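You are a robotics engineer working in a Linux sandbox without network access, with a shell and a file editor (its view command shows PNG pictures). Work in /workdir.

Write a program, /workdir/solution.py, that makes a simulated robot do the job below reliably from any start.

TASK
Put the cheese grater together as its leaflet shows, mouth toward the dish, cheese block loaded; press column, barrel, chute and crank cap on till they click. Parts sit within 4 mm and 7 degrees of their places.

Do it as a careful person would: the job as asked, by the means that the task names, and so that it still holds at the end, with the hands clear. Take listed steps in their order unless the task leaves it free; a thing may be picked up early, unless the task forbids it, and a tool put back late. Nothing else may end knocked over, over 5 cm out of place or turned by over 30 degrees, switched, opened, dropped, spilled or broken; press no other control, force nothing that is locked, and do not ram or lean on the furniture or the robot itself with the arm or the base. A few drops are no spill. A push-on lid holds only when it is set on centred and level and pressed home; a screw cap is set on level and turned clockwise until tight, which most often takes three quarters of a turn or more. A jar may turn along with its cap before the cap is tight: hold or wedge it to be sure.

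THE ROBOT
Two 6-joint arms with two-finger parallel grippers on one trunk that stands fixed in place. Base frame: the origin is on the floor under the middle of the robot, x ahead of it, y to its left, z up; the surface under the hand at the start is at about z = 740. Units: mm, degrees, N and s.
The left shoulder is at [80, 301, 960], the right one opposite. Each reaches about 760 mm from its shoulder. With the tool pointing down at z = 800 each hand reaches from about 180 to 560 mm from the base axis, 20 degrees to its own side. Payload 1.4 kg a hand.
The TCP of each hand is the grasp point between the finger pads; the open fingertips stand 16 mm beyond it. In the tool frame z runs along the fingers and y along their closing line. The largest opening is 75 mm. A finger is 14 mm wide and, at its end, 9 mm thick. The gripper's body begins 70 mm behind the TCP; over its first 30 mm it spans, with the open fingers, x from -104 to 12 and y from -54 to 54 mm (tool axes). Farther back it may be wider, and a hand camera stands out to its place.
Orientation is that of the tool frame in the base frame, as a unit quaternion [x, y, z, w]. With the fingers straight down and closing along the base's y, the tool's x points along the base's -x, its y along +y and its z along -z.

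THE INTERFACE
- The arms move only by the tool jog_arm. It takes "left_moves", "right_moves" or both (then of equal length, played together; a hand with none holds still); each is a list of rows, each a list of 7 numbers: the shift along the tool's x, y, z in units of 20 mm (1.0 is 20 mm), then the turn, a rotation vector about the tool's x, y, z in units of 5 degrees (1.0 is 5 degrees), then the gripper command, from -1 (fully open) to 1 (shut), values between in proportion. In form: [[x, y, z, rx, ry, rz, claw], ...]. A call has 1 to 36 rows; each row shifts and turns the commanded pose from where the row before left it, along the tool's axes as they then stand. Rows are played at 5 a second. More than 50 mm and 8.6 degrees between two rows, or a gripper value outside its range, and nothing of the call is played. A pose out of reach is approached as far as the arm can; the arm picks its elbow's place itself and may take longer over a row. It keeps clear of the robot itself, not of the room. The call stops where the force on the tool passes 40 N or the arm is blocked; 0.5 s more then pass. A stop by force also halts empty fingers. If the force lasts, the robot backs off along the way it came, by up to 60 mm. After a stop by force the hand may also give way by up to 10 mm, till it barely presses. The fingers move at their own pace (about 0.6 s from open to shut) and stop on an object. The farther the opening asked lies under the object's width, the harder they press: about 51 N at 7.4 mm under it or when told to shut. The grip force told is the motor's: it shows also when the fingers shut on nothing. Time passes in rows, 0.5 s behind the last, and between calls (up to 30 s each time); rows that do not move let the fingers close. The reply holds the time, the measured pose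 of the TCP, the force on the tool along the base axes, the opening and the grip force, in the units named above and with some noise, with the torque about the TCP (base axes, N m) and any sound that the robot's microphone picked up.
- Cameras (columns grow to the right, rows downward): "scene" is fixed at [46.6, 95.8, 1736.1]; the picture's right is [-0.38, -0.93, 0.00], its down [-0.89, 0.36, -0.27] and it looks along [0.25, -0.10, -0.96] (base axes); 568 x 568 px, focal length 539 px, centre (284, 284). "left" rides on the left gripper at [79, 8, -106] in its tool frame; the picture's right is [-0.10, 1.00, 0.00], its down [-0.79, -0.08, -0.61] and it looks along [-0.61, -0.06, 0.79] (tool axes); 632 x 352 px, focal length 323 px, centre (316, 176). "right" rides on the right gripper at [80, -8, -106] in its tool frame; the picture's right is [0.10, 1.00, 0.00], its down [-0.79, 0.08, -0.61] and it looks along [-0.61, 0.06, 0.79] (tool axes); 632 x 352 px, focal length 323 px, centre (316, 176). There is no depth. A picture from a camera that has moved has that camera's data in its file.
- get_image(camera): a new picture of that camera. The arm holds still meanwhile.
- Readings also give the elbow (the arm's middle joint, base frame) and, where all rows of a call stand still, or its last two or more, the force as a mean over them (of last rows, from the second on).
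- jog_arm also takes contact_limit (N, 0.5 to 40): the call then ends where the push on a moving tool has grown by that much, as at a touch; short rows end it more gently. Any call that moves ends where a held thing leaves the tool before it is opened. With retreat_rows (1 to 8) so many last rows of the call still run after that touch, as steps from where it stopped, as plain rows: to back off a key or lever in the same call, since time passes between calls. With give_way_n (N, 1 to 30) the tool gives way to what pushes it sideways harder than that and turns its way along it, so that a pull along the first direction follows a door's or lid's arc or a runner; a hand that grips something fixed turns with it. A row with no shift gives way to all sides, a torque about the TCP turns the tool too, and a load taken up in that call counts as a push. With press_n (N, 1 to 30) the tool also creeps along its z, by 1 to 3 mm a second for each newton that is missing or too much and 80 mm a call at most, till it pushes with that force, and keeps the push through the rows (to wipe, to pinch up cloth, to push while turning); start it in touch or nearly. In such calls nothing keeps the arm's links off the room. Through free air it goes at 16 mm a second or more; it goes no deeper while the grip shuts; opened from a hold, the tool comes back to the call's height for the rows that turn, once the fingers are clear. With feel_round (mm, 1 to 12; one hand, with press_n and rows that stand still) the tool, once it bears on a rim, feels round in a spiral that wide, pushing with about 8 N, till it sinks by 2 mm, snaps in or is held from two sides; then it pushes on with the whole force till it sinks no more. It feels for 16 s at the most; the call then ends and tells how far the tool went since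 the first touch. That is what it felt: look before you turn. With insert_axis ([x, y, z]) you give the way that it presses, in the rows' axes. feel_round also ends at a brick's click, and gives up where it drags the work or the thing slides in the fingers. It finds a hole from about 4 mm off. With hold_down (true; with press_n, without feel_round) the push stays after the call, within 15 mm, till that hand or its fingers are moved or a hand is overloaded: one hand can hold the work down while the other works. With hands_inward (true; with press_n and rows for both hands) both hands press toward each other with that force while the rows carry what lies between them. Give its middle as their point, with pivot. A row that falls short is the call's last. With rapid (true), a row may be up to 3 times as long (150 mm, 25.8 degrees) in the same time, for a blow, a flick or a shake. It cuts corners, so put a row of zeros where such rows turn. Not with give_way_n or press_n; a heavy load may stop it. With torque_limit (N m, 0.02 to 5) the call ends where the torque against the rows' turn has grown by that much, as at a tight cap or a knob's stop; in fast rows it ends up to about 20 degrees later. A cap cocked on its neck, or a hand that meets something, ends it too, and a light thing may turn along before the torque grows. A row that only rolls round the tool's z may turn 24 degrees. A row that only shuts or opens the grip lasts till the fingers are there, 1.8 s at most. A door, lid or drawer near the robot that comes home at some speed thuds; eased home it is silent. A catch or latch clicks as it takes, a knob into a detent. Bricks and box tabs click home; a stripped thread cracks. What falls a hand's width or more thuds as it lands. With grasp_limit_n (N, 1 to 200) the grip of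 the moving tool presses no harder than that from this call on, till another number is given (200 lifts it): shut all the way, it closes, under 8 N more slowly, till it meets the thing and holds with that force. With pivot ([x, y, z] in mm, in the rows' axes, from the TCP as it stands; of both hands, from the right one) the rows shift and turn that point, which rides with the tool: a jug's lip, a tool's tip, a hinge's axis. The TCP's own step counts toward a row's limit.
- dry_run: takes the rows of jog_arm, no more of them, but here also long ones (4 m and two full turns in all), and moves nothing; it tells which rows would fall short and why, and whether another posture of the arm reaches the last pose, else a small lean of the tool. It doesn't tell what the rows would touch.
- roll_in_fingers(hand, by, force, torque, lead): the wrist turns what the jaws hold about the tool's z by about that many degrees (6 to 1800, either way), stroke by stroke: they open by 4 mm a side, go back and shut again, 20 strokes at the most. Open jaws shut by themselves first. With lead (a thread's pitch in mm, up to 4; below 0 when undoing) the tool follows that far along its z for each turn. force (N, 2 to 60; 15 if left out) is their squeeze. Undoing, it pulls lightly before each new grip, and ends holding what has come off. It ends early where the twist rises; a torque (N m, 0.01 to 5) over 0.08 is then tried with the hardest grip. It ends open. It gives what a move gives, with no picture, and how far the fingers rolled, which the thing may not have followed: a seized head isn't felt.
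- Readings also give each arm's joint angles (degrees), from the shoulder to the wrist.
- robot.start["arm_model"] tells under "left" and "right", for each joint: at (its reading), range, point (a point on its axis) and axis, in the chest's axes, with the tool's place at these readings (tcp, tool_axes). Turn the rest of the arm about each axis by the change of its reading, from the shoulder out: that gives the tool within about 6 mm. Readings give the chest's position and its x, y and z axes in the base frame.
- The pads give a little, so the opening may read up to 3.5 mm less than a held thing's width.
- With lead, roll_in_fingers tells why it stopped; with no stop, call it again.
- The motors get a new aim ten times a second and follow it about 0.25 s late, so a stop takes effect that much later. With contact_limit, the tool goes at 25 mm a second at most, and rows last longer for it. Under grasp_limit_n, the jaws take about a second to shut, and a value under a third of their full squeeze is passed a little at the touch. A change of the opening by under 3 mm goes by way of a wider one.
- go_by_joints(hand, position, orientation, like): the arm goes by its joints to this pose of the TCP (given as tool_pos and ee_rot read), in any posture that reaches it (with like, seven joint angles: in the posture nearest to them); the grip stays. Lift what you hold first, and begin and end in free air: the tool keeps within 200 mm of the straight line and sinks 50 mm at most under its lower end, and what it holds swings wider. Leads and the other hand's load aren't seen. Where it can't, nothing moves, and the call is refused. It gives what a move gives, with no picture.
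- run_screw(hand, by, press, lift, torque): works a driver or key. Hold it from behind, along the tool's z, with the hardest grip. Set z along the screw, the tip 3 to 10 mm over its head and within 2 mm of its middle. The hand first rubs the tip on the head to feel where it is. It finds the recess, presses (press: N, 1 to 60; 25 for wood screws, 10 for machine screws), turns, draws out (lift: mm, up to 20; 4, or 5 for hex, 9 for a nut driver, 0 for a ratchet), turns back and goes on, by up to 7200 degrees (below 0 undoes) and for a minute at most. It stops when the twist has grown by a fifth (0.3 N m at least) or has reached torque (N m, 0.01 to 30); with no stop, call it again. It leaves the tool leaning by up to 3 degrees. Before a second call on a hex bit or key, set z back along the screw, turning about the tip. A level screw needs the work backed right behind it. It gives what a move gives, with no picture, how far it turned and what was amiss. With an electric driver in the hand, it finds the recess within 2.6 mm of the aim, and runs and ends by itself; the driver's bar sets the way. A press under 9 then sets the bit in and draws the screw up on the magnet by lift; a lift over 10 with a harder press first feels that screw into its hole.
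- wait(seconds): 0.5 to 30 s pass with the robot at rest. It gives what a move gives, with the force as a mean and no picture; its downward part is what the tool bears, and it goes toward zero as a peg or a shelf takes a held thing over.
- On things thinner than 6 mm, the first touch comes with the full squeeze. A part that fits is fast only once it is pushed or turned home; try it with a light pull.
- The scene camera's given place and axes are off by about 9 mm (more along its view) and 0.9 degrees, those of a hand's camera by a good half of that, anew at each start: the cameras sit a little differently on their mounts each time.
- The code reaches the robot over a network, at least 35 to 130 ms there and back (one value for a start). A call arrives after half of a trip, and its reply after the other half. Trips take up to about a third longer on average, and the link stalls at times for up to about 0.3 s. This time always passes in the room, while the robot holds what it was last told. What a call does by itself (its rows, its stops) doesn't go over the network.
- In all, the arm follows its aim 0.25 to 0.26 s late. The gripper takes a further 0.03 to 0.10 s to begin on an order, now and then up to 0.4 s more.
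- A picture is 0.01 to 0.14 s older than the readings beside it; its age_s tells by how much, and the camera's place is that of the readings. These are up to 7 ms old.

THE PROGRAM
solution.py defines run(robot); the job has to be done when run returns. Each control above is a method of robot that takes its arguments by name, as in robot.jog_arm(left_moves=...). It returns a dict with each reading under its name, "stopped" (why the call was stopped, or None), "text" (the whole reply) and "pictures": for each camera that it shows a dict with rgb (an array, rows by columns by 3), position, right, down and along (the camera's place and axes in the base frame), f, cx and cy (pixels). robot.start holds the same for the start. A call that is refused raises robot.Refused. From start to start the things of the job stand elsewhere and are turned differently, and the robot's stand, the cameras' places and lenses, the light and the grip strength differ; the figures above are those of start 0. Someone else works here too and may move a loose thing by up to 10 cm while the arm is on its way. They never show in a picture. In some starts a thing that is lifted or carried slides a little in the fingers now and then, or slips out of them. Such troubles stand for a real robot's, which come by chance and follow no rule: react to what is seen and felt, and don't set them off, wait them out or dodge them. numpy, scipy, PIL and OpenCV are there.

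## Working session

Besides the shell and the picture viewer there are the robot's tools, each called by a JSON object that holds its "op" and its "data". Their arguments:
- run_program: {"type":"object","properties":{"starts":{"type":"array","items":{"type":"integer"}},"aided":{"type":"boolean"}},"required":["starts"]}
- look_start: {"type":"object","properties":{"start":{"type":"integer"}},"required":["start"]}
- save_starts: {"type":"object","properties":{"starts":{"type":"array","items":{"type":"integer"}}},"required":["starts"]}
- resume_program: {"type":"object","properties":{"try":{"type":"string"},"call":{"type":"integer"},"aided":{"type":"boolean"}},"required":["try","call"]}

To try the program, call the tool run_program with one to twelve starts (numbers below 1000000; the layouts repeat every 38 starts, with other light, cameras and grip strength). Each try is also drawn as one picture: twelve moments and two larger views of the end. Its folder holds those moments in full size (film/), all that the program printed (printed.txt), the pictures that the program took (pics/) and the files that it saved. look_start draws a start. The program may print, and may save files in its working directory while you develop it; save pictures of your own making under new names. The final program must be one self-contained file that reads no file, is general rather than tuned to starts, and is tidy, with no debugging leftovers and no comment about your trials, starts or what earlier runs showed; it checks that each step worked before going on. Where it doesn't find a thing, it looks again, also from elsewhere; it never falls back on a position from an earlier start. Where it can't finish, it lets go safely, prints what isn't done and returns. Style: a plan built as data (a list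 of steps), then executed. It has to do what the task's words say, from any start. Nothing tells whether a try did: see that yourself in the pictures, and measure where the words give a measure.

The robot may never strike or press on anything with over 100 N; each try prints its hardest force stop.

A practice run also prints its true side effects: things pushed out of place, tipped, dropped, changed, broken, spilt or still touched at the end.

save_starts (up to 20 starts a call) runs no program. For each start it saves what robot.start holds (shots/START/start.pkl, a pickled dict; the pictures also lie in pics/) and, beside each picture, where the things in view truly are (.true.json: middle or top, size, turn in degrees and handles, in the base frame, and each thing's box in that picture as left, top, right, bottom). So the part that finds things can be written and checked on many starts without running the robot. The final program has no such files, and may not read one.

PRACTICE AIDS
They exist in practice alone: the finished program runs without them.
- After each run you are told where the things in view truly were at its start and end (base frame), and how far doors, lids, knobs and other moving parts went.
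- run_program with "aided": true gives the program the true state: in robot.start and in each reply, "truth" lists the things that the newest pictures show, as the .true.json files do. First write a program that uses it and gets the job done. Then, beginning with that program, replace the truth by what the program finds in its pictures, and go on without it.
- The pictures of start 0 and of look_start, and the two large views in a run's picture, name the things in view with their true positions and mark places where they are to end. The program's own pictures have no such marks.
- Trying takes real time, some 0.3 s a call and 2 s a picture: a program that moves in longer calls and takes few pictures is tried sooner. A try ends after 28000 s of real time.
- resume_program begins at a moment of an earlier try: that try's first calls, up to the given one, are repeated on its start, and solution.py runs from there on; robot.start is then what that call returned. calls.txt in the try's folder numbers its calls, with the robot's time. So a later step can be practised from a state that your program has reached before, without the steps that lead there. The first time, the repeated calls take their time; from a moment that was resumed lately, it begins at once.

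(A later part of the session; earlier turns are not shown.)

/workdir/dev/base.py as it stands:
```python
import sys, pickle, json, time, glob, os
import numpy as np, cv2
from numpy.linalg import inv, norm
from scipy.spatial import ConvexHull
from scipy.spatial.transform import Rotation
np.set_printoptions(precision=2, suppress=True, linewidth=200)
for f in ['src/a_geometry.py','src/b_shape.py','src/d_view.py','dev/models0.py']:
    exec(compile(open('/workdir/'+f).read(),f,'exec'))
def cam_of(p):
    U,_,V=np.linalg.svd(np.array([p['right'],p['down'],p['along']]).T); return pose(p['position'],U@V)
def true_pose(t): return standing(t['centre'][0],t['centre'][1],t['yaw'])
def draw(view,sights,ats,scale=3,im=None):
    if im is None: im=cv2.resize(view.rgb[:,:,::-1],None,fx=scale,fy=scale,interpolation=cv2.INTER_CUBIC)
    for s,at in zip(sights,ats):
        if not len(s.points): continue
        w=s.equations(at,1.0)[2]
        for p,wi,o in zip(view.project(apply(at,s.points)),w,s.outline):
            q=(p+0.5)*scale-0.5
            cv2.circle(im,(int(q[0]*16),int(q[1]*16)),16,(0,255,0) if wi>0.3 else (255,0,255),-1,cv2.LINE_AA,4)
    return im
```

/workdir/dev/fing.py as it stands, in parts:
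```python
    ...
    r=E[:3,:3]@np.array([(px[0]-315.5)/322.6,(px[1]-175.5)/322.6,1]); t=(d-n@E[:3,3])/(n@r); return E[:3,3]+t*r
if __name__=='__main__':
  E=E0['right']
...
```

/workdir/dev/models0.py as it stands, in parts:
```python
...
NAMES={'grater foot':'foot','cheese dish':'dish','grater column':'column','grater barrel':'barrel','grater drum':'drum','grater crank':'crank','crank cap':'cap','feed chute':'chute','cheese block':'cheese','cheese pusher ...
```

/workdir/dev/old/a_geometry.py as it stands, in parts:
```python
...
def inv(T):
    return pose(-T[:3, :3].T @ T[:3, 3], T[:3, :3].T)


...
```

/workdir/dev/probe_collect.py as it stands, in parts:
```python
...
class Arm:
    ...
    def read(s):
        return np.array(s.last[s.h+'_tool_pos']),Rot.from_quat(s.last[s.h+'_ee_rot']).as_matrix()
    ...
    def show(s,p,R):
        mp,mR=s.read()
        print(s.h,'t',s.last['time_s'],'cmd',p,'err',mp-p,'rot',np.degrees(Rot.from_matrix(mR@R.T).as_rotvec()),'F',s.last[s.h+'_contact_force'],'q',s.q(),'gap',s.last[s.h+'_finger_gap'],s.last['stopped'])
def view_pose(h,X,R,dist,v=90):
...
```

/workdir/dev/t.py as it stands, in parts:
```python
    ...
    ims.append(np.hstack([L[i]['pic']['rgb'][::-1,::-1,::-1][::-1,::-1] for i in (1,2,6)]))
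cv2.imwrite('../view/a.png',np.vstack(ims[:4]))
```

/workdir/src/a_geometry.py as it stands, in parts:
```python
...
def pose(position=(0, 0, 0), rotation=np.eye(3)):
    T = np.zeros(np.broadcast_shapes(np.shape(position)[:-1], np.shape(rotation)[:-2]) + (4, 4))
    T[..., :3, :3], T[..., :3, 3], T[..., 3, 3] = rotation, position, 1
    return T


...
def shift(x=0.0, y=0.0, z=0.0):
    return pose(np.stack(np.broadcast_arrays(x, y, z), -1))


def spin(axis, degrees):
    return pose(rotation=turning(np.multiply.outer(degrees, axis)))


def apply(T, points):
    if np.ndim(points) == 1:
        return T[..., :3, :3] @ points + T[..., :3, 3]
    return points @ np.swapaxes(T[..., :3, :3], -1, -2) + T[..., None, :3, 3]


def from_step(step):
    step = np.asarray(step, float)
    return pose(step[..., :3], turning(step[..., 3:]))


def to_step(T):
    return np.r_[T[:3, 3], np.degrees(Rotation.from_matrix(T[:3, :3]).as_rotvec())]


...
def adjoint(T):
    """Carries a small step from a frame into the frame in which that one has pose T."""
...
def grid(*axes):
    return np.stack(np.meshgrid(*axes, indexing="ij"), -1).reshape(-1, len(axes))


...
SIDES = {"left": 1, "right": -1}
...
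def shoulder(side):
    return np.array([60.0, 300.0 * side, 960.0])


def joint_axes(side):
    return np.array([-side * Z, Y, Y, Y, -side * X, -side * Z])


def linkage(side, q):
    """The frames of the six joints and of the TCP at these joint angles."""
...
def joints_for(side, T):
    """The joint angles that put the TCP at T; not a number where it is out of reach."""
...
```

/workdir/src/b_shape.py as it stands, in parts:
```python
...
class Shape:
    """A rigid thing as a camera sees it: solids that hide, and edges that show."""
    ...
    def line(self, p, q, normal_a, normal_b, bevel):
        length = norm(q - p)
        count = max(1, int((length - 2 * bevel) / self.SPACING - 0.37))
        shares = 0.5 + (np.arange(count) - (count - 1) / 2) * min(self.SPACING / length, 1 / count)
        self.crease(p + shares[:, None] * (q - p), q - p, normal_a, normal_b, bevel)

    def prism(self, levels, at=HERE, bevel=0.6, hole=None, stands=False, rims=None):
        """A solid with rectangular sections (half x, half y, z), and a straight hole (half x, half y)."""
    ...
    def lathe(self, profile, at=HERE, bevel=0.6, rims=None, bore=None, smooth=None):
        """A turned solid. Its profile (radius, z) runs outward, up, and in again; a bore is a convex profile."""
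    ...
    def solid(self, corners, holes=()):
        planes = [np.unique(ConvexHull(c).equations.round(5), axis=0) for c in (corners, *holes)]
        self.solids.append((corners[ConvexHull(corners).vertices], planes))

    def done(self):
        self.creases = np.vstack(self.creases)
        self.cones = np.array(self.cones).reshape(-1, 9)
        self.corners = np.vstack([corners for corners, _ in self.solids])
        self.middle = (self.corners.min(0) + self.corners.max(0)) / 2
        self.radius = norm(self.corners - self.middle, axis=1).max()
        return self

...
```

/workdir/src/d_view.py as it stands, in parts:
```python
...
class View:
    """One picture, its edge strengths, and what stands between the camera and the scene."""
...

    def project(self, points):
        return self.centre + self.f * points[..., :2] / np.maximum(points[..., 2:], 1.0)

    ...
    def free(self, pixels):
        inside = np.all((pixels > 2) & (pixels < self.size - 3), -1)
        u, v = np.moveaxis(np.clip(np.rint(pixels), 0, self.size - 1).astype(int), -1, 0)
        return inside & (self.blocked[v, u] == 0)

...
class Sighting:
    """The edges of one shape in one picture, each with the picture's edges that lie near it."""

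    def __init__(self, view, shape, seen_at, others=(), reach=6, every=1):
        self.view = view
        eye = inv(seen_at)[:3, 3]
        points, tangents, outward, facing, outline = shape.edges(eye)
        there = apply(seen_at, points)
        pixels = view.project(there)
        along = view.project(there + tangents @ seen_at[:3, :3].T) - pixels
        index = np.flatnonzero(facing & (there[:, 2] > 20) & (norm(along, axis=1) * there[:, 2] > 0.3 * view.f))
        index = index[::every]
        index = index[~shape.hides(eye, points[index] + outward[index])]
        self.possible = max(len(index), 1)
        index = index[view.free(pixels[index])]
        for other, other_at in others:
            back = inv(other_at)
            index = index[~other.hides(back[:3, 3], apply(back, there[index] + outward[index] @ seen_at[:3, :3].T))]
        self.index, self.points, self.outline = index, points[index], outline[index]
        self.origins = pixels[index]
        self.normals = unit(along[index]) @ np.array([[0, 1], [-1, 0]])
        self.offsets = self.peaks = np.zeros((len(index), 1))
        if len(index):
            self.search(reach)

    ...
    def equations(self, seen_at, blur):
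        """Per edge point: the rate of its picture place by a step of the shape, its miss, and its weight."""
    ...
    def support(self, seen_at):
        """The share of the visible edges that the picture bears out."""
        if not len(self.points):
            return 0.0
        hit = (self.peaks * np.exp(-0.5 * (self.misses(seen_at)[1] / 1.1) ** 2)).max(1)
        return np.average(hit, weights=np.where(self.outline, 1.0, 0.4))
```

View /workdir/view/a.png

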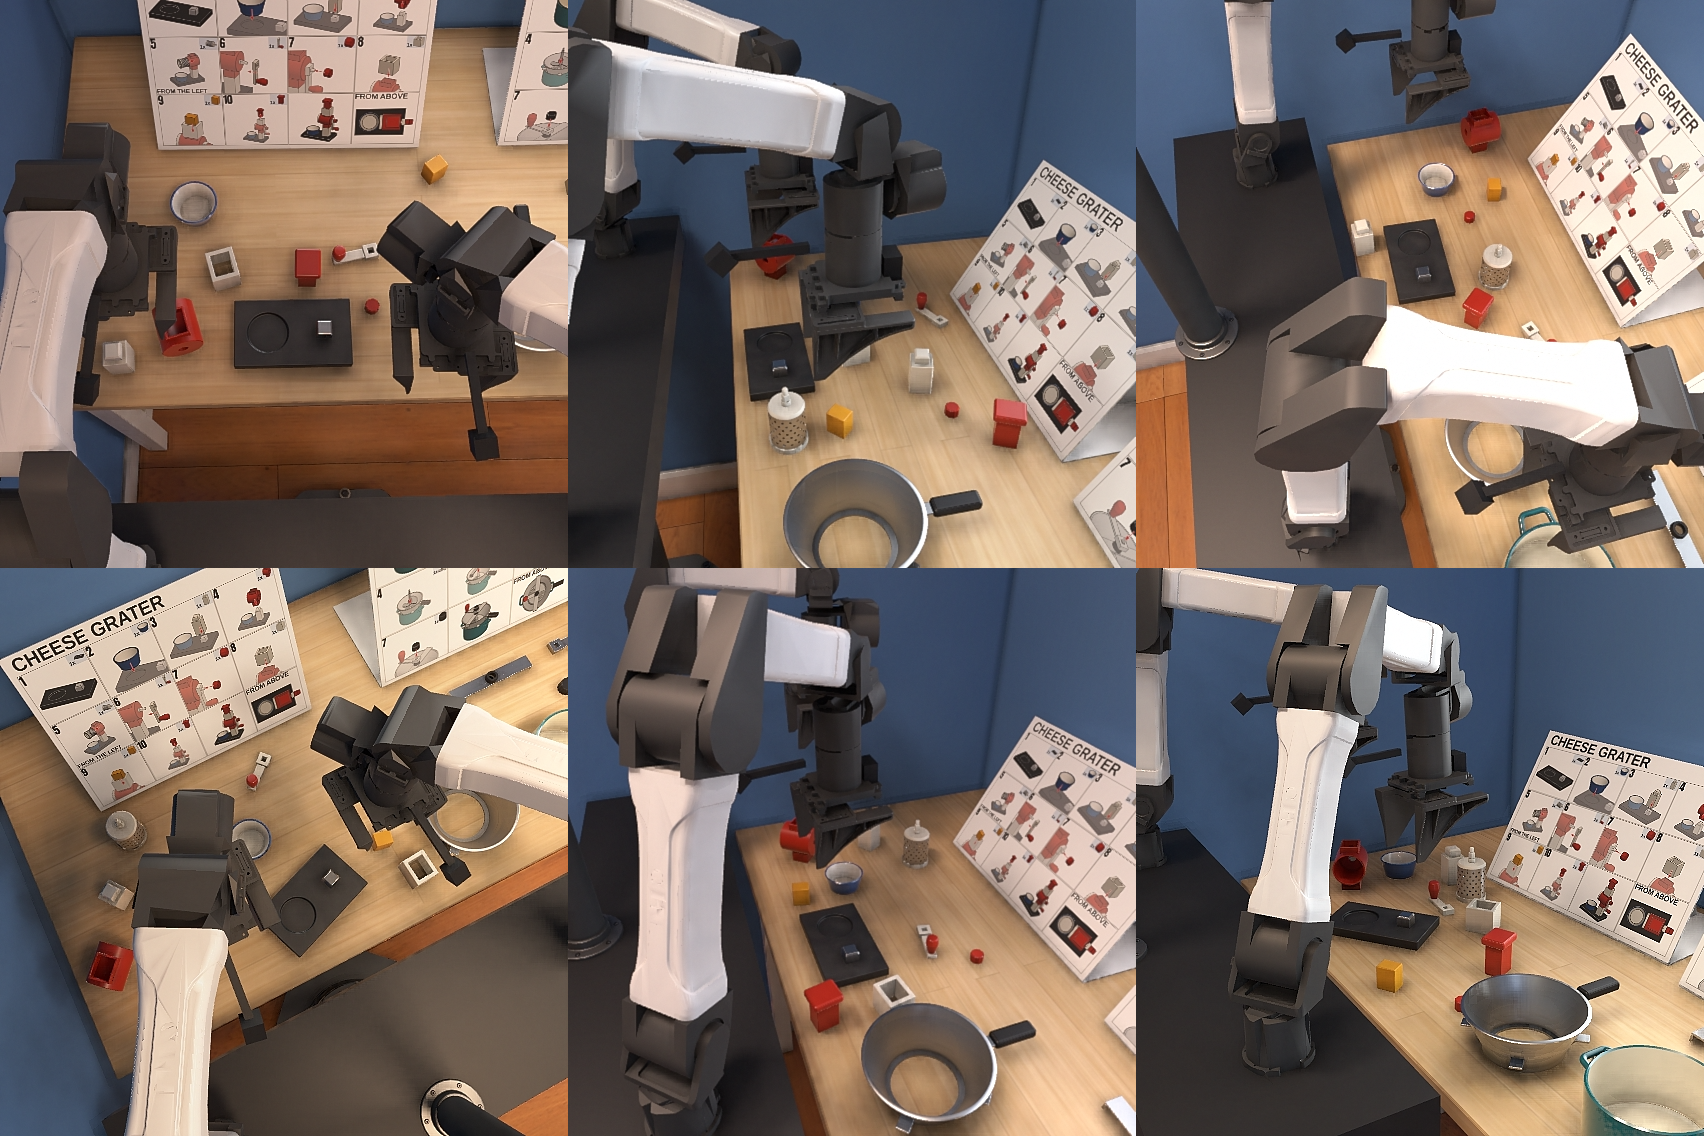

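```bash
cd /workdir/dev; python - <<'E'
from base import *
for s in [1,2,3,5,7,16]:
    m={h:[] for h in SIDES}; st=pickle.load(open(f'../shots/{s}/start.pkl','rb'))
    for e in pickle.load(open(f'../runs/007_start{s}/log.pkl','rb')):
        h=e['h']; r=e['read']; T=pose(r[h+'_tool_pos'],Rotation.from_quat(r[h+'_ee_rot']).as_matrix()); m[h].append(to_step(inv(T)@cam_of(e['pic'])))
    for h in m: print(s,h,np.mean(m[h],0)[:3],np.std(m[h],0)[:3],to_step(inv(pose(st[h+'_tool_pos'],Rotation.from_quat(st[h+'_ee_rot']).as_matrix()))@cam_of(st['pictures'][h]))[:3])
for s in range(38):
    d=json.load(open(f'../shots/{s}/pics/000_scene.true.json'))['things']; d+=json.load(open(f'../shots/{s}/pics/000_right.true.json'))['things']+json.load(open(f'../shots/{s}/pics/000_left.true.json'))['things']
    T={t['name']:t for t in d}
    print(s,*[(n[-7:],[int(v) for v in T[n]['centre'][:2]],int(T[n]['yaw'])) for n in ('grater foot','mill hopper','cheese grater leaflet') if n in T],len([n for n in T if n in NAMES]))
E
```

```text
1 left [  80.09    7.48 -107.29] [0.48 0.62 0.14] [  80.42    7.64 -107.5 ]
1 right [  79.81   -7.86 -106.29] [0.18 0.47 0.2 ] [  79.64   -7.96 -106.39]
2 left [  79.78    8.39 -107.06] [0.56 0.27 0.2 ] [  79.06    8.6  -107.15]
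2 right [  79.39   -7.63 -106.23] [0.31 0.19 0.21] [  79.23   -7.62 -106.34]
3 left [  79.68    8.69 -107.31] [0.97 0.17 0.28] [  78.75    8.55 -107.15]
3 right [  79.38   -7.31 -106.19] [0.15 0.32 0.19] [  79.59   -7.23 -106.43]
5 left [  78.9     7.14 -107.47] [0.62 0.53 0.28] [  79.4     6.36 -107.64]
5 right [  79.38   -8.17 -106.17] [0.33 0.16 0.14] [  78.84   -8.33 -106.13]
7 left [  79.15    8.47 -107.13] [0.74 0.78 0.25] [  78.55    8.47 -107.43]
7 right [  79.44   -7.43 -106.02] [0.22 0.39 0.15] [  79.62   -7.23 -106.21]
16 left [  79.04    7.16 -107.  ] [0.54 0.58 0.11] [  78.92    7.1  -106.95]
16 right [  79.23   -7.95 -106.14] [0.37 0.12 0.18] [  78.89   -7.65 -106.29]
0 ('er foot', [272, 101], -90) (' hopper', [365, -280], 0) 10
1 ('er foot', [399, 114], -90) (' hopper', [465, -230], 0) 10
2 ('er foot', [322, 68], -89) (' hopper', [415, -280], 0) 10
3 ('er foot', [306, 130], -94) (' hopper', [365, -230], 0) 10
4 ('er foot', [314, 23], -70) (' hopper', [365, -280], 0) ('leaflet', [720, 72], -89) 10
5 ('er foot', [309, 169], 94) (' hopper', [365, -230], 0) 10
6 ('er foot', [310, -11], -90) (' hopper', [365, -280], 0) 10
7 ('er foot', [465, 162], -88) (' hopper', [515, -230], 0) 10
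8 ('er foot', [380, 102], -52) (' hopper', [415, -280], 0) 10
9 ('er foot', [400, 142], 77) (' hopper', [465, -280], 0) 10
10 ('er foot', [393, 93], -93) (' hopper', [465, -230], 0) 10
11 ('er foot', [362, 20], 79) (' hopper', [415, -280], 0) 10
12 ('er foot', [396, 67], -99) (' hopper', [465, -280], 0) 10
13 ('er foot', [355, 120], -90) (' hopper', [415, -230], 0) 10
14 ('er foot', [382, 127], 83) (' hopper', [465, -180], 0) 10
15 ('er foot', [326, 96], 83) (' hopper', [415, -230], 0) 10
16 ('er foot', [491, 142], 180) (' hopper', [465, -280], 0) 10
17 ('er foot', [414, 147], 99) (' hopper', [415, -280], 0) 10
18 ('er foot', [338, 70], 75) (' hopper', [415, -280], 0) 10
19 ('er foot', [421, 177], -20) (' hopper', [465, -280], 0) 10
20 ('er foot', [371, 138], -79) (' hopper', [415, -230], 0) 10
21 ('er foot', [396, 35], 102) (' hopper', [415, -280], 0) 10
22 ('er foot', [309, 225], 98) (' hopper', [365, -230], 0) 10
23 ('er foot', [340, 85], -95) (' hopper', [415, -230], 0) 10
24 ('er foot', [381, 138], -91) (' hopper', [465, -230], 0) 10
25 ('er foot', [368, 104], 91) (' hopper', [415, -280], 0) 10
26 ('er foot', [358, 47], -95) (' hopper', [415, -280], 0) 10
27 ('er foot', [391, 161], -99) (' hopper', [465, -230], 0) 10
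28 ('er foot', [354, 47], -121) (' hopper', [365, -280], 0) ('leaflet', [724, 185], -92) 10
29 ('er foot', [309, 28], -94) (' hopper', [365, -280], 0) ('leaflet', [711, 105], -88) 10
30 ('er foot', [288, 81], 6) (' hopper', [365, -280], 0) ('leaflet', [691, 100], -89) 10
31 ('er foot', [404, 93], -95) (' hopper', [465, -280], 0) 10
32 ('er foot', [369, 125], -82) (' hopper', [415, -230], 0) 10
33 ('er foot', [398, 178], 74) (' hopper', [465, -230], 0) 10
34 ('er foot', [279, 100], -94) (' hopper', [365, -280], 0) 10
35 ('er foot', [274, 78], -95) (' hopper', [365, -280], 0) ('leaflet', [727, 46], -90) 10
36 ('er foot', [389, 179], -97) (' hopper', [465, -180], 0) 10
37 ('er foot', [328, 100], -93) (' hopper', [415, -230], 0) 10
```

```bash
cd /workdir; cat > src/c_parts.py <<'E'
# ---------------------------------------------------------------- the parts
# Each has its origin in the middle of the face that it stands on.

WOOD, RED, YELLOW, PALE, DARK, BLUE = range(6)


def catalogue():
    s = {name: Shape() for name in
         ("foot", "dish", "column", "barrel", "drum", "crank", "cap", "chute", "cheese", "pusher", "hopper")}
    s["foot"].prism([(85, 50, 0), (85, 50, 17.1)], bevel=2.7)
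    s["foot"].prism([(11, 11, 17.1), (11, 11, 33.7), (9, 9, 35.7)], shift(45), bevel=0.3, stands=True)
    s["foot"].lathe([(35, 17.1), (29.8, 17.1), (29.8, 13.1), (0, 13.1)], shift(-35.5), rims=[1])
    s["dish"].lathe([(0, 0), (25.3, 0), (36, 34), (32.9, 34), (24.8, 4.8), (0, 4.8)], bevel=1.0,
                    bore=[(24.8, 4.8), (33.2, 35)])
    s["column"].prism([(17, 17, 0), (17, 17, 54)], bevel=0.7)
    s["column"].prism([(11, 11, 54), (11, 11, 67), (9, 9, 69)], bevel=0.3, stands=True)
    s["barrel"].lathe([(26.6, -27), (26.6, -32), (29.5, -32), (29.5, 32), (6.4, 32), (6.4, 28)],
                      shift(z=48) @ spin(Y, 90), bore=[(26.6, -33), (26.6, 28)])
    s["barrel"].prism([(19.8, 16.9, 68), (19.8, 16.9, 86)], shift(4), hole=(16.8, 13.9), rims=[1])
    s["barrel"].prism([(16.7, 16.2, 0), (16.7, 16.2, 28)], shift(4), rims=[0])
    s["drum"].lathe([(0, 0), (27.2, 0), (27.2, 9.7), (0, 9.7)])
    s["drum"].lathe([(0, 9.7), (25, 9.7), (25, 64.1), (25, 66.5), (22.7, 68.8), (0, 68.8)], bevel=0.3, rims=[2, 3, 4])
    s["drum"].lathe([(0, 68.8), (6, 68.8), (6, 76.3), (0, 76.3)])
    s["drum"].prism([(4, 4, 76.3), (4, 4, 85)], rims=[1])
    s["drum"].lathe([(0, 85), (3.4, 85), (3.4, 96), (0, 96)], bevel=1.0, rims=[2])
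    s["crank"].prism([(11, 11, 0), (11, 11, 9.9)], shift(-25.2), hole=(4.4, 4.4))
    s["crank"].prism([(25.5, 8.1, 0), (25.5, 8.1, 5.8)], shift(9.4), bevel=1.0)
    s["crank"].lathe([(0, 5.8), (5.3, 5.8), (10, 26.5), (8.5, 37.7), (0, 37.7)], shift(26.2), bevel=2.0, rims=[1, 3])
    s["cap"].lathe([(0, 0), (10.2, 0), (10.2, 14.7), (0, 14.7)], bevel=1.3)
    s["chute"].prism([(23.5, 20.4, 0), (23.5, 20.4, 42.8)], hole=(16.9, 13.9))
    s["cheese"].prism([(14.9, 11.9, 0), (14.9, 11.9, 35.9)], bevel=1.3)
    s["pusher"].prism([(15.8, 13.1, 0), (15.8, 13.1, 51.3)], rims=[0])
    s["pusher"].prism([(21.8, 18.8, 50.3), (21.8, 18.8, 61.6)], bevel=3.2)
    s["hopper"].lathe([(0, 0), (55, 0), (79, 60), (75, 60), (50, 3), (0, 3)], rims=[2, 3], smooth=[], bore=[(50, 3), (75.5, 61)])
    return {name: shape.done() for name, shape in s.items()}


# A finger's outline in the tool frame, from its inner face outward: along its back, and along the far edge of its pad.
FINGER_BACK = np.array([[6.6, 2.1, 14], [7.25, 2.3, 10], [7.45, 3.2, 4], [7.43, 4.67, -4], [7.34, 6.05, -12],
                        [7.77, 8.59, -20], [7.71, 12.08, -28], [7.75, 15.36, -36], [7.73, 18.73, -44], [8.03, 21.7, -52]])
FINGER_EDGE = np.array([[-5.19, 0, 14], [-9.94, 0, 10], [-15.22, 0, 4], [-21.02, 0, -4], [-25.93, 0, -12],
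                        [-31.13, 0, -20], [-36.29, 0, -28], [-41.76, 0, -36], [-47.76, 0, -44]])
FINGER_TIP = np.array([[5.3, 0.3, 16], [5.3, 1.7, 16]])


def both_fingers(points, gap):
    return [(points + Y * gap / 2) * (1, side, 1) for side in (1, -1)]


def finger_shape(gap):
    shape = Shape()
    for outline in (FINGER_BACK, FINGER_EDGE, FINGER_TIP):
        for points in both_fingers(outline, gap):
            for p, q in zip(points, points[1:]):
                shape.line(p, q, X, -Z, 0.0)
    shape.solid(grid((-9, -8), (0, 1), (-80, -79)))
    return shape.done()
E
cat > src/e_belief.py <<'E'
# ---------------------------------------------------------------- what the robot believes

class Belief:
    """A Kalman filter over the errors of the arms, the cameras' mounts and the poses of the things."""

    def __init__(self):
        self.members, self.cov = [], np.zeros((0, 0))

    def enrol(self, member, spreads):
        self.members.append(member)
        self.cov = block_diag(self.cov, np.diag(np.square(spreads)))
        return slice(len(self.cov) - len(spreads), len(self.cov))

    def forget(self, slot, spreads, kept=0.0):
        """Keeps only a share of what is known of these entries, and adds doubt."""
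        self.cov[slot] *= kept
        self.cov[:, slot] *= kept
        self.cov[slot, slot] += np.diag(np.square(spreads))

    def relation(self, viewer, body):
        """The pose of a body in the viewer's frame, and its rates by the entries of the filter."""
        seen_at = inv(viewer.world()) @ body.world()
        return seen_at, body.rates() - adjoint(inv(seen_at)) @ viewer.rates()

    def doubt(self, viewer, body):
        seen_at, rates = self.relation(viewer, body)
        return seen_at, rates @ self.cov @ rates.T

    def learn(self, viewer, body, seen_at, information, pull=np.zeros(6)):
        change = np.zeros(len(self.cov))
        for _ in range(3):
            expected, rates = self.relation(viewer, body)
            spread = self.cov @ rates.T
            gain = spread @ inv(np.eye(6) + information @ rates @ spread)
            step = gain @ (pull + information @ (to_step(inv(expected) @ seen_at) + rates @ change)) - change
            for member in self.members:
                member.nudge(step[member.slot])
            change += step
        self.cov -= gain @ information @ spread.T
        self.cov = (self.cov + self.cov.T) / 2


class Body:
    """A thing with an uncertain pose: on the table, or borne by a hand or by another thing."""

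    def __init__(self, belief, name, shape=None):
        self.belief, self.name, self.shape = belief, name, shape
        self.bearer, self.local = None, None
        self.slot = belief.enrol(self, np.ones(6))

    def put(self, bearer, local, spreads):
        self.bearer, self.local = bearer, local
        self.belief.forget(self.slot, spreads)

    def world(self):
        return self.bearer.world() @ self.local if self.bearer else self.local

    def rates(self):
        rates = adjoint(inv(self.local)) @ self.bearer.rates() if self.bearer else np.zeros((6, len(self.belief.cov)))
        rates[:, self.slot] += np.eye(6)
        return rates

    def nudge(self, step):
        if self.local is not None:
            self.local = self.local @ from_step(step)


class Linkage:
    """Where a TCP truly is: the joints' readings, with the arm's stand, zeros, sag and play put right."""

    STAND, ZEROS, SAG, PLAY = (slice(k, k + 6) for k in (0, 6, 12, 18))
    SPREADS = np.r_[10, 10, 10, 1, 1, 1, 2, 2, 2, 2, 2, 2, 0.01, 0.1, 0.2, 0.5, 0.5, 0.5, 0.1, 0.1, 0.1, 0.2, 0.2, 0.2]
    LINK_WEIGHTS = ((1, (0, 0, 132), 14.4), (2, (-30, 0, 122), 9.6), (3, (0, 0, 37), 4.6), (5, (0, 0, 56), 9.8))

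    def __init__(self, belief, side, q):
        self.belief, self.side, self.q = belief, side, q
        self.errors = np.zeros(len(self.SPREADS))
        self.slot = belief.enrol(self, self.SPREADS)

    def stand(self):
        return pose(shoulder(self.side)) @ from_step(self.errors[self.STAND]) @ pose(-shoulder(self.side))

    def loads(self, q):
        """The torque of the arm's own weight about each joint, N m."""
        frames, torques = linkage(self.side, q), np.zeros(6)
        for link, middle, weight in self.LINK_WEIGHTS:
            for joint, axis in enumerate(joint_axes(self.side)[:link + 1]):
                lever = apply(frames[link], middle) - frames[joint][:3, 3]
                torques[joint] += np.cross(Z, lever) @ frames[joint][:3, :3] @ axis * weight / 1000
        return torques

    def bend(self, q):
        return self.errors[self.ZEROS] + self.errors[self.SAG] * self.loads(q) + self.errors[self.PLAY]

    def world(self):
        return self.stand() @ linkage(self.side, self.q + self.bend(self.q))[-1]

    def reading_for(self, T):
        """What the pose will read when the TCP truly is at T."""
        q = joints_for(self.side, inv(self.stand()) @ T)
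        return linkage(self.side, q - self.bend(q - self.bend(q)))[-1]

    def rates(self):
        *frames, tcp = linkage(self.side, self.q + self.bend(self.q))
        joints = np.array([adjoint(inv(tcp) @ F)[:, 3:] @ axis for F, axis in zip(frames, joint_axes(self.side))]).T
        rates = np.zeros((6, len(self.belief.cov)))
        rates[:, self.slot] = np.c_[adjoint(inv(tcp) @ pose(shoulder(self.side))), joints, joints * self.loads(self.q), joints]
        return rates

    def nudge(self, step):
        self.errors += step

    def moved_to(self, q):
        kept = np.exp(-np.abs(q - self.q).max() / 8)
        self.errors[self.PLAY] *= kept
        self.belief.forget(slice(self.slot.stop - 6, self.slot.stop), self.SPREADS[self.PLAY] * np.sqrt(1 - kept ** 2), kept)
        self.q = q
E
cat >> src/d_view.py <<'E'


class Match:
    """A shape's pose in a picture, fitted to the edges from a first guess."""

    STAGES = ((6, 2.5), (4, 1.3), (3, 0.8))

    def __init__(self, view, shape, expected, doubt, guess, others):
        self.seen_at, prior = guess, inv(doubt)
        for reach, blur in self.STAGES:
            self.sighting = Sighting(view, shape, self.seen_at, others, reach)
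            for _ in range(4):
                rates, miss, weight = self.sighting.equations(self.seen_at, blur)
                weighted = rates.T * weight / (3 * blur ** 2)
                self.information, self.pull = weighted @ rates, weighted @ miss
                off = to_step(inv(expected) @ self.seen_at)
                step = np.linalg.solve(prior + self.information, self.pull - prior @ off)
                self.seen_at = self.seen_at @ from_step(step)
                self.pull = self.pull - self.information @ step
        self.count = len(self.sighting.points)
        self.support = self.sighting.support(self.seen_at)
        self.surprise = off @ prior @ off
        self.merit = self.count * (self.support - 0.3) - self.surprise

    def evidence(self):
        """Information and pull, less what the shape's own small errors leave open."""
        ray = inv(self.seen_at)[:3, 3]
        errors = block_diag(0.12 ** 2 * np.eye(3) + 0.004 ** 2 * np.outer(ray, ray), 0.15 ** 2 * np.eye(3))
        damping = inv(np.eye(6) + self.information @ errors)
        return damping @ self.information, damping @ self.pull


def guesses(view, shape, expected, doubt, others, count=3):
    """The poses that the edges favour, on a grid along the directions of most doubt, each with its merit."""
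    sighting = Sighting(view, shape, expected, others, reach=0, most=90)
    if len(sighting.points) < 10:
        return []
    root = np.linalg.cholesky(doubt)
    _, spreads, axes = np.linalg.svd(sighting.equations(expected, 1.0)[0] @ root / np.sqrt(len(sighting.points)), False)
    spacing = max(1.5, (np.prod(6 * spreads[:4] + 1) / 6000) ** (1 / 3))
    ranges = [np.arange(-(3 * s // spacing), 3 * s // spacing + 1) * spacing / s for s in spreads[:4] + 1e-9]
    sigmas = grid(*ranges)
    sigmas = sigmas[norm(sigmas, axis=1) < 3.5]
    poses = expected @ from_step(sigmas @ axes[:4] @ root.T)
    pixels = view.project(apply(poses, sighting.points))
    strength = view.strength(pixels, sighting.normals) ** 2
    weights = np.where(sighting.outline, 1.0, 0.5)
    merits = (strength / (strength + 0.03 ** 2) * view.free(pixels)) @ weights - 0.5 * np.sum(sigmas ** 2, 1)
    found = []
    while len(found) < count and merits.max() > -np.inf:
        best = merits.argmax()
        found.append((merits[best], poses[best]))
        merits[norm((sigmas - sigmas[best]) * spreads[:4], axis=1) < 4] = -np.inf
    return found


def best_match(view, shape, expected, doubt, others):
    found = guesses(view, shape, expected, doubt, others)
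    matches = [Match(view, shape, expected, doubt, guess, others) for merit, guess in found if merit >= 0.8 * found[0][0]]
    return max(matches, key=lambda match: match.merit, default=None)
E
python - <<'E'
import re
p='/workdir/src/d_view.py'; s=open(p).read()
s=s.replace("others=(), reach=6, every=1):","others=(), reach=6, most=400):")
s=s.replace("        index = index[::every]\n","")
s=s.replace("        self.index, self.points, self.outline = index, points[index], outline[index]\n","        self.share = len(index) / possible\n        index = index[::len(index) // most + 1]\n        self.points, self.outline = points[index], outline[index]\n")
s=s.replace("self.possible = max(len(index), 1)","possible = max(len(index), 1)")
s=s.replace("        if len(index):\n            self.search","        if len(index) and reach:\n            self.search")
s=s.replace('''    def project(self, points):''','''    def block_fingers(self, tool_at, gap):
        """Leaves out the hand's own fingers and body."""
        outline = np.vstack([[[12, 26, -70], [9, 23, -60]], FINGER_BACK[::-1], FINGER_TIP[::-1], FINGER_EDGE, [[-95, 0, -70]]])
        plate = np.array([[12, 66, -70], [-104, 66, -70], [-104, -66, -70], [12, -66, -70]])
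        for points in (*both_fingers(outline, gap), plate):
            cv2.fillPoly(self.blocked, [np.rint(self.project(apply(tool_at, points))).astype(np.int32)], 1)
        self.blocked = cv2.dilate(self.blocked, cv2.getStructuringElement(cv2.MORPH_ELLIPSE, (9, 9)))

    def project(self, points):''')
open(p,'w').write(s)
E
cd dev; sed -i "s#for f in \['src/a_geometry.py'.*#for f in sorted(glob.glob('/workdir/src/[a-e]_*.py')):#; s#open('/workdir/'+f)#open(f)#; s#^from scipy.spatial import ConvexHull#from scipy.spatial import ConvexHull\nfrom scipy.linalg import block_diag#" base.py; cat >> base.py <<'E'
NAMES={'grater foot':'foot','cheese dish':'dish','grater column':'column','grater barrel':'barrel','grater drum':'drum','grater crank':'crank','crank cap':'cap','feed chute':'chute','cheese block':'cheese','cheese pusher':'pusher'}
def read_pose(r,h): return pose(r[h+'_tool_pos'],Rotation.from_quat(r[h+'_ee_rot']).as_matrix())
E
cat > ekf.py <<'E'
from base import *
S=catalogue()
def run(s,mode,verbose=False,pics=None):
    L=pickle.load(open(f'../runs/007_start{s}/log.pkl','rb')); st=pickle.load(open(f'../shots/{s}/start.pkl','rb'))
    B=Belief(); parts={}
    for e in L:
        for t in e['truth']:
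            if t['name'] in NAMES and NAMES[t['name']] not in parts:
                n=NAMES[t['name']]; parts[n]=Body(B,n,S[n]); parts[n].put(None,true_pose(t),[.5,.5,.05,.05,.05,.5])
    arm={};cam={};E0={}
    for h in SIDES:
        T=read_pose(st,h); arm[h]=Linkage(B,SIDES[h],joints_for(SIDES[h],T)); E0[h]=inv(T)@cam_of(st['pictures'][h])
        cam[h]=Body(B,'camera'); cam[h].put(arm[h],E0[h],[3,3,7,.3,.3,.3])
    out=[]; k={h:0 for h in SIDES}
    for i,e in enumerate(L):
        h=e['h']; T=read_pose(e['read'],h) if mode=='read' else cam_of(e['pic'])@inv(E0[h])
        arm[h].moved_to(joints_for(SIDES[h],T)); gap=max(0,e['read'][h+'_finger_gap']); v=View(e['pic'])
        if k[h]<2:
            m=best_match(v,finger_shape(gap),*B.doubt(cam[h],arm[h]),[]); B.learn(cam[h],arm[h],m.seen_at,*m.evidence())
            if verbose: print('fingers',m.support,to_step(inv(E0[h])@cam[h].local))
        k[h]+=1
        v.block_fingers(inv(cam[h].local),gap); before=arm[h].world(); res=[]; ms=[]
        order=sorted(parts,key=lambda n:-len(Sighting(v,S[n],inv(cam[h].world())@parts[n].world(),[],0).points))
        for n in order:
            ci=inv(cam[h].world()); others=[(S[o],ci@parts[o].world()) for o in parts if o!=n]
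            m=best_match(v,S[n],*B.doubt(cam[h],parts[n]),others)
            if m is None or m.count<25: continue
            ok=m.support>.42
            res.append(f"{n[:3]}:{m.support:.2f}/{m.surprise:.0f}"+('' if ok else '!')); ms.append((n,m))
            if ok: B.learn(cam[h],parts[n],m.seen_at,*m.evidence())
        d=to_step(inv(before)@arm[h].world()); out.append(dict(h=h,k=k[h],d=d,q=arm[h].q,true=arm[h].world(),play=arm[h].errors[18:].copy(),cam=cam[h].world(),n=len(res),ms=[(n,m.seen_at,m.support) for n,m in ms],mount=cam[h].local,gap=gap))
        if verbose: print(i,h[0],d.round(1),' '.join(res))
        if pics and i in pics:
            im=draw(v,[m.sighting for n,m in ms],[m.seen_at for n,m in ms],1); im[v.blocked>0]//=2; pics[i]=im
    return out,{h:arm[h].errors for h in arm}
if __name__=='__main__':
    t=time.time(); pics={1:0,2:0,6:0,18:0}; o,e=run(2,'read',True,pics); print(e,time.time()-t)
    p=list(pics.values()); cv2.imwrite('../view/a.png',np.vstack([np.hstack(p[:2]),np.hstack(p[2:])]))
E
python ekf.py
```

```text
fingers 0.8911132034445901 [-6.    0.62  8.09 -0.15  0.03  0.35]
0 l [ 1.3 -0.8 -2.6 -0.3  0.2 -0.4] foo:0.85/0 bar:0.79/2 pus:0.81/1 chu:0.72/1 dis:0.61/0 cra:0.72/1 che:0.89/1 col:0.64/0 dru:0.69/0 cap:0.86/0
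fingers 0.6770090332855238 [-6.42  0.36  8.23 -0.17  0.19  0.31]
1 l [ 0.4 -1.8  1.1  0.   0.3 -0.1] dis:0.81/2 chu:0.73/1 col:0.64/2 cra:0.68/1 pus:0.76/1
2 l [-0.   1.7  1.  -0.2  0.2  0. ] dru:0.73/1 chu:0.80/0 dis:0.83/1 col:0.70/1 cra:0.60/0 che:0.90/1 foo:0.83/2
3 l [-1.4  0.1  0.6 -0.3 -0.2 -0. ] dru:0.73/2 dis:0.75/2 foo:0.86/2 bar:0.75/2 che:0.83/1 cra:0.69/0
4 l [ 1.1  0.8  0.6  0.1  0.  -0.3] dru:0.73/1 col:0.65/5 chu:0.77/1 foo:0.83/4 pus:0.86/1 cap:0.83/0 che:0.91/0
5 l [-1.5  0.3 -0.  -0.  -0.3  0.3] foo:0.85/4 dru:0.69/1 col:0.62/2 chu:0.74/2 cap:0.88/0 pus:0.95/0
6 l [-0.9 -1.9 -0.2  0.3 -0.4  0.1] dru:0.73/3 dis:0.74/1 col:0.56/4 foo:0.85/4 cra:0.70/0 chu:0.71/0 cap:0.82/0
7 l [-0.6  0.9  0.6 -0.2 -0.  -0.1] dru:0.70/3 col:0.65/1 foo:0.87/1 pus:0.75/2 bar:0.83/1 cra:0.52/0 che:0.86/2 cap:0.91/0 chu:0.60/0
8 l [-0.  -1.   0.4  0.2 -0.   0.2] dru:0.74/1 foo:0.79/2 che:0.89/1 chu:0.79/1
9 l [-0.7  0.7  0.4  0.1 -0.2 -0.1] dru:0.74/1 foo:0.88/1 chu:0.83/1 dis:0.76/3 che:0.88/0 cra:0.66/2
10 l [-0.   1.1 -0.5 -0.3 -0.2 -0. ] foo:0.86/4 chu:0.83/2 col:0.63/1 dru:0.74/1 dis:0.87/0 che:0.87/1
11 l [-0.8  0.   0.7 -0.  -0.1  0. ] dru:0.73/1 foo:0.85/3 chu:0.76/1 col:0.58/1 cap:0.92/0
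fingers 0.8839440706242319 [ 2.38  3.03  7.85 -0.24  0.07  0.01]
12 r [-0.2 -5.2 -1.9  2.2  0.3  0.3] foo:0.84/1 col:0.60/0 dru:0.60/1 bar:0.81/4 pus:0.83/3 che:0.79/1 cra:0.68/0 cap:0.83/1 dis:0.64/0
fingers 0.629796896892743 [ 2.88  2.99  7.86 -0.24 -0.13  0.06]
13 r [ 1.3  2.4  0.1 -0.3  0.3  0.2] dis:0.79/2 col:0.54/3 chu:0.84/1 cra:0.69/0 pus:0.77/1 foo:0.92/2 che:0.79/1 cap:0.85/0
14 r [ 0.7  0.3  0.3  0.1  0.1 -0.1] dis:0.77/1 col:0.54/3 bar:0.80/2 chu:0.85/2 cra:0.68/0 pus:0.87/0 cap:0.88/0 foo:0.90/1
15 r [-1.6 -0.4  1.   0.2 -0.1  0.1] bar:0.79/1 foo:0.86/2 col:0.54/0 dru:0.60/2 pus:0.79/1 chu:0.79/0 che:0.88/1 cap:0.92/0 dis:0.66/0
16 r [ 2.1 -0.7  1.5 -0.4  0.2  0.2] bar:0.67/1 foo:0.85/3 chu:0.83/1 cra:0.73/3 dis:0.80/0
17 r [0.5 0.  0.2 0.1 0.  0.1] dis:0.79/1 foo:0.86/1 bar:0.83/3 chu:0.86/0 dru:0.53/0
18 r [-0.7  0.5 -0.1  0.2 -0.2 -0.3] dis:0.76/1 bar:0.82/3 col:0.50/2 foo:0.83/0 chu:0.79/0 che:0.90/1
19 r [-1.2 -0.7  0.3 -0.  -0.1  0.2] dru:0.71/2 bar:0.82/1 foo:0.88/2 che:0.84/0 cra:0.33/2! chu:0.88/0 col:0.43/2 dis:0.75/1 pus:0.94/0 cap:0.91/0
20 r [ 0.4  0.   0.3 -0.  -0.   0.2] foo:0.86/1 bar:0.82/2 dis:0.76/2 chu:0.80/0
{'left': array([ 2.26,  0.27, -2.73,  0.26, -0.3 , -0.01,  0.04, -0.31, -0.77,  1.18, -0.1 ,  0.38,  0.  ,  0.05,  0.05,  0.67,  0.32,  0.  ,  0.02,  0.05,  0.02, -0.16, -0.07,  0.01]), 'right': array([ 6.03, -0.89, -0.63, -0.16, -0.62,  0.11,  0.45, -0.08, -0.15,  1.31,  1.32,  1.01,  0.  ,  0.03,  0.04,  0.42,  0.22,  0.  , -0.06,  0.01,  0.01, -0.02, -0.02,  0.1 ])} 7.946874141693115
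```

View /workdir/view/a.png

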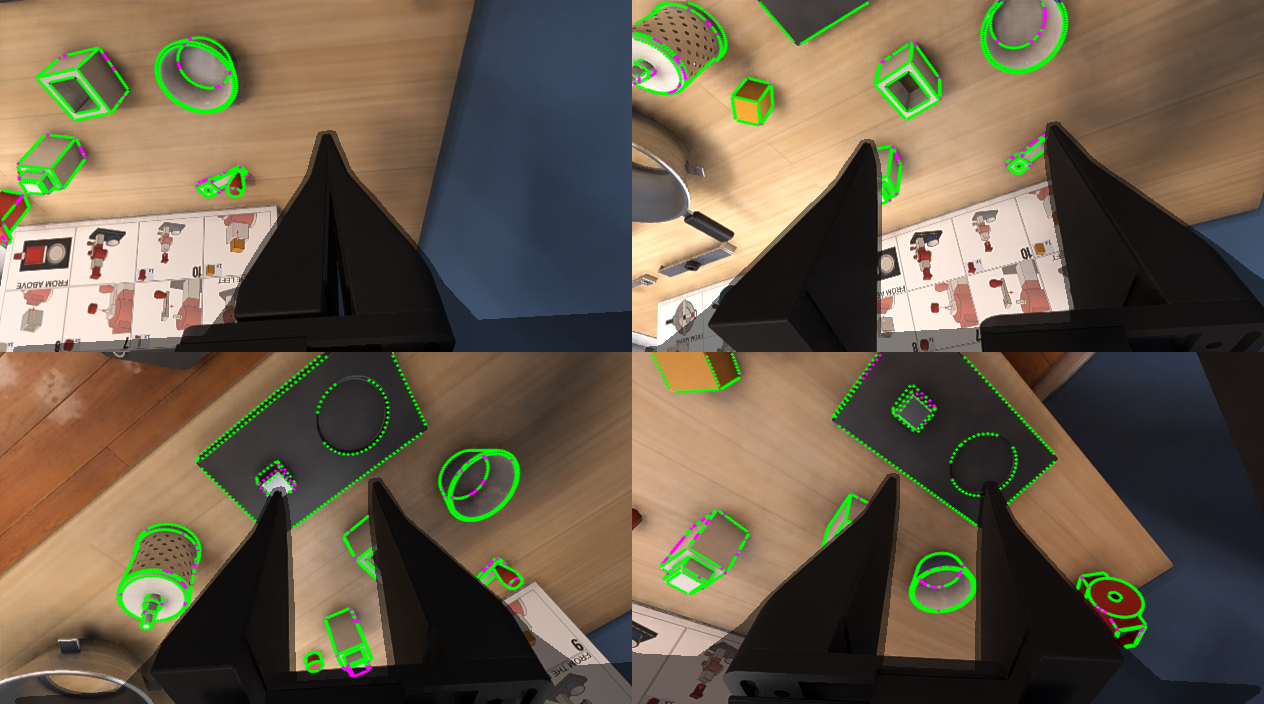

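```bash
cd /workdir/dev; cat > t.py <<'E'
from ekf import *
mode=sys.argv[1]; R={}
for s in [1,2,3,5,7,16]:
    o,e=run(s,mode); R[s]=o
    d=np.array([x['d'] for x in o if x['k']>4 and x['n']>1]); print(mode,s,'innov',np.sqrt((d**2).mean(0)),'first',[x['d'].round(1) for x in o if x['k']==1])
    if mode=='read':
        for h in e: print('   ',e[h][:6],e[h][6:12],e[h][12:18])
pickle.dump(R,open(f'ekf_{mode}.pkl','wb'))
E
python t.py read > o1.txt & python t.py pic > o2.txt; wait; cat o1.txt o2.txt
```

```text
read 1 innov [0.8  0.74 0.83 0.23 0.12 0.11] first [array([ 1.6,  2.2, -0.7, -1.5, -0.6, -1.6]), array([ 4.5, -6.7, -1.9,  0.2,  3.8,  3.2])]
    [ 0.1  -0.46 -0.52 -0.13 -0.72 -0.08] [ 0.3   0.05  0.05 -0.03  1.54  1.36] [0.   0.04 0.05 0.25 0.26 0.  ]
    [12.38 -2.64  0.71 -0.52 -0.71 -0.16] [-0.66  0.52 -0.07  3.56 -1.93  1.85] [0.   0.04 0.03 0.19 0.16 0.  ]
read 2 innov [0.99 0.83 0.57 0.19 0.17 0.19] first [array([ 1.3, -0.8, -2.6, -0.3,  0.2, -0.4]), array([-0.2, -5.2, -1.9,  2.2,  0.3,  0.3])]
    [ 2.26  0.27 -2.73  0.26 -0.3  -0.01] [ 0.04 -0.31 -0.77  1.18 -0.1   0.38] [0.   0.05 0.05 0.67 0.32 0.  ]
    [ 6.03 -0.89 -0.63 -0.16 -0.62  0.11] [ 0.45 -0.08 -0.15  1.31  1.32  1.01] [0.   0.03 0.04 0.42 0.22 0.  ]
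read 3 innov [1.22 0.59 0.7  0.16 0.27 0.17] first [array([-0. ,  1.3, -2. ,  0.7,  0.7, -2.2]), array([ 1.6,  2.6, -0.9,  0.6, -2.4,  0.5])]
    [ 2.07  3.37  0.9  -0.04 -0.39 -0.  ] [ 0.02  0.51 -0.17  0.64 -0.42  1.92] [ 0.    0.    0.02  0.59  0.5  -0.  ]
    [-4.3   0.89 -2.92 -0.04 -1.14  0.06] [ 0.23 -0.81  0.08 -1.09  0.67  0.72] [0.   0.09 0.05 0.17 0.05 0.  ]
read 5 innov [1.1  1.07 0.74 0.14 0.23 0.13] first [array([ 0.9, -2.3, -0.5,  0.5, -4.1, -3.7]), array([ 0.8, -7.1, -1. ,  2.4,  1.5,  0.6])]
    [-15.     4.76   0.1    0.45  -0.48  -0.03] [ 0.11 -0.24  0.15 -3.64 -0.67  3.82] [0.   0.02 0.01 0.57 0.25 0.  ]
    [11.07  1.06 -3.49  0.14 -1.5   0.07] [0.27 0.15 0.16 2.53 1.14 0.91] [0.   0.08 0.03 0.21 0.04 0.  ]
read 7 innov [0.51 0.91 0.46 0.22 0.15 0.12] first [array([ 2.4, -0.3,  0.3,  0.4, -0.5,  2.5]), array([ 0.8, -3.3, -2.4,  1.1,  1.4,  0.4])]
    [ 2.31 -1.16 -3.25  0.02 -1.41  0.01] [-0.06  0.41 -0.11  0.74 -0.39 -2.76] [0.   0.07 0.01 0.41 0.51 0.  ]
    [ 4.41  1.23 -1.69  0.08 -0.95 -0.02] [-0.07  0.57 -0.31  2.07  0.39  0.11] [ 0.    0.05 -0.04  0.25  0.04 -0.  ]
read 16 innov [0.64 0.7  0.76 0.2  0.1  0.17] first [array([-0.9, -0.4, -3.1, -0.2,  3. , -1. ]), array([ 0.8, -1.5, -0.4,  2.2, -1. ,  0.5])]
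    [13.63  1.79  0.62  0.02  0.34 -0.01] [ 0.06 -0.07 -0.17  3.14 -0.    0.78] [0.   0.   0.05 0.45 0.18 0.  ]
    [-0.65  1.32  0.08  0.12 -1.12  0.08] [0.31 0.31 0.15 0.08 1.63 0.87] [0.   0.05 0.02 0.2  0.05 0.  ]
pic 1 innov [0.96 0.91 0.83 0.24 0.16 0.11] first [array([ 1.4,  2.1, -1.1, -1.6, -0.6, -1.6]), array([ 4.5, -6.3, -2.1,  0.3,  3.8,  3.2])]
pic 2 innov [1.06 0.91 0.65 0.17 0.18 0.16] first [array([ 1.6, -0.8, -2.5, -0.3,  0.2, -0.5]), array([-0.2, -5.3, -1.9,  2.1,  0.4,  0.3])]
pic 3 innov [1.48 0.87 0.65 0.21 0.24 0.16] first [array([-0. ,  1. , -2.5,  0.6,  0.7, -2.2]), array([ 2. ,  2.6, -0.8,  0.7, -2.3,  0.4])]
pic 5 innov [1.05 1.22 0.5  0.14 0.22 0.1 ] first [array([ 0.8, -2.2, -0.8,  0.5, -4.1, -3.8]), array([ 0.3, -7. , -1. ,  2.3,  1.5,  0.5])]
pic 7 innov [0.74 1.07 0.48 0.23 0.16 0.13] first [array([ 2.4, -0.2,  0.3,  0.5, -0.4,  2.3]), array([ 0.9, -3.4, -2.5,  1.2,  1.3,  0.4])]
pic 16 innov [0.84 0.99 0.68 0.25 0.09 0.16] first [array([-1.1, -0.1, -3.2, -0.3,  3. , -1. ]), array([ 0.6, -1.3, -0.6,  2.1, -1. ,  0.6])]
```

```bash
cd /workdir; python - <<'E'
p='/workdir/src/e_belief.py'; s=open(p).read()
s=s.replace("    SPREADS = np.r_[10, 10, 10, 1, 1, 1, 2, 2, 2, 2, 2, 2, 0.01, 0.1, 0.2, 0.5, 0.5, 0.5, 0.1, 0.1, 0.1, 0.2, 0.2, 0.2]\n",
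"""    USUAL = np.r_[0, 0, -1, 0, -0.65, 0, np.zeros(6), 0, 0.045, 0.03, 0.37, 0.22, 0, np.zeros(6)]
    SPREADS = np.array([[10, 5, 3, 0.4, 0.6, 0.3], [0.6, 0.7, 0.7, 2.5, 2, 2.2],
                        [0.01, 0.05, 0.05, 0.22, 0.22, 0.01], [0.1, 0.1, 0.1, 0.2, 0.2, 0.2]]).ravel()
""").replace("self.errors = np.zeros(len(self.SPREADS))","self.errors = self.USUAL.copy()")
open(p,'w').write(s)
E
cd dev; cat > col.py <<'E'
from ekf import *
R=pickle.load(open('ekf_read.pkl','rb'))
col={'wood':(60,160,200),'foot':(0,0,0),'dish':(255,0,0),'column':(0,160,0),'chute':(0,255,0),'barrel':(0,0,255),'pusher':(0,0,255),'cap':(0,0,255),'cheese':(0,220,220),'drum':(255,0,255)}
im=np.full((800,1600,3),255,np.uint8); W=[]
for s in R:
    L=pickle.load(open(f'../runs/007_start{s}/log.pkl','rb'))
    for e,o in zip(L,R[s]):
        v=View(e['pic']); v.block_fingers(inv(o['mount']),o['gap']); lab=np.zeros(v.blocked.shape,np.uint8)
        rgb=cv2.GaussianBlur(v.rgb.astype(np.float32),(0,0),1)+8; l=np.log(rgb); f=np.dstack([l[...,0]-l[...,1],l[...,1]-l[...,2],l[...,1]])
        ms=sorted(o['ms'],key=lambda m:-m[1][2,3])
        for k,(n,at,_) in enumerate(ms):
            for c,_ in S[n].solids: cv2.fillConvexPoly(lab,cv2.convexHull(np.rint(v.project(apply(at,c))).astype(np.int32)),k+1)
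        px=grid(np.arange(632),np.arange(352)); r=v.ray(px)@o['cam'][:3,:3].T; g=o['cam'][:3,3]+r*((740-o['cam'][2,3])/r[:,2:])
        tab=((g[:,0]>330)&(g[:,0]<600)&(g[:,1]>-100)&(g[:,1]<350)&(r[:,2]<0)).reshape(632,352).T&(lab==0)&(v.blocked==0)
        if tab.sum()<5000: continue
        w=np.median(f[tab],0); W.append((s,e['h']=='left',*w))
        for k,n in [(0,'wood')]+[(k+1,m[0]) for k,m in enumerate(ms)]:
            if n not in col: continue
            m=cv2.erode((tab if k==0 else (lab==k)&(v.blocked==0)).astype(np.uint8),np.ones((7,7)))>0
            x=f[m]-w
            if len(x):
                x=x[np.random.randint(len(x),size=60 if k else 200)]
                for a in x:
                    cv2.circle(im,(int(250+a[0]*300),int(500-a[1]*300)),1,col[n]); cv2.circle(im,(int(1200+(a[0]+a[1])*250),int(250-a[2]*250)),1,col[n])
for k in range(-5,15):
    cv2.line(im,(250+k*30,790),(250+k*30,800),0); cv2.line(im,(0,500-k*30),(10,500-k*30),0)
cv2.line(im,(250,0),(250,800),0);cv2.line(im,(0,500),(800,500),0);cv2.line(im,(1200,0),(1200,800),0);cv2.line(im,(800,250),(1600,250),0)
cv2.imwrite('../view/a.png',im); W=np.array(W)
for s in R:
    for h in (0,1): m=W[(W[:,0]==s)&(W[:,1]==h),2:]; print(s,h,m.mean(0),m.std(0))
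E
rm -f ../view/a.png; python col.py
```

```text
1 0 [0.27 0.33 4.9 ] [0.01 0.01 0.1 ]
1 1 [0.27 0.28 5.03] [0.01 0.01 0.09]
2 0 [0.25 0.27 4.79] [0.02 0.02 0.09]
2 1 [0.22 0.26 4.88] [0.01 0.02 0.14]
3 0 [0.27 0.31 4.79] [0.01 0.01 0.07]
3 1 [0.24 0.3  4.98] [0.01 0.01 0.09]
5 0 [0.25 0.33 4.71] [0.03 0.02 0.1 ]
5 1 [0.22 0.32 4.91] [0.01 0.02 0.14]
7 0 [0.25 0.34 4.64] [0.01 0.01 0.04]
7 1 [0.27 0.36 4.96] [0.   0.01 0.08]
16 0 [0.25 0.26 4.9 ] [0.01 0.01 0.06]
16 1 [0.21 0.24 5.12] [0.01 0.01 0.05]
```

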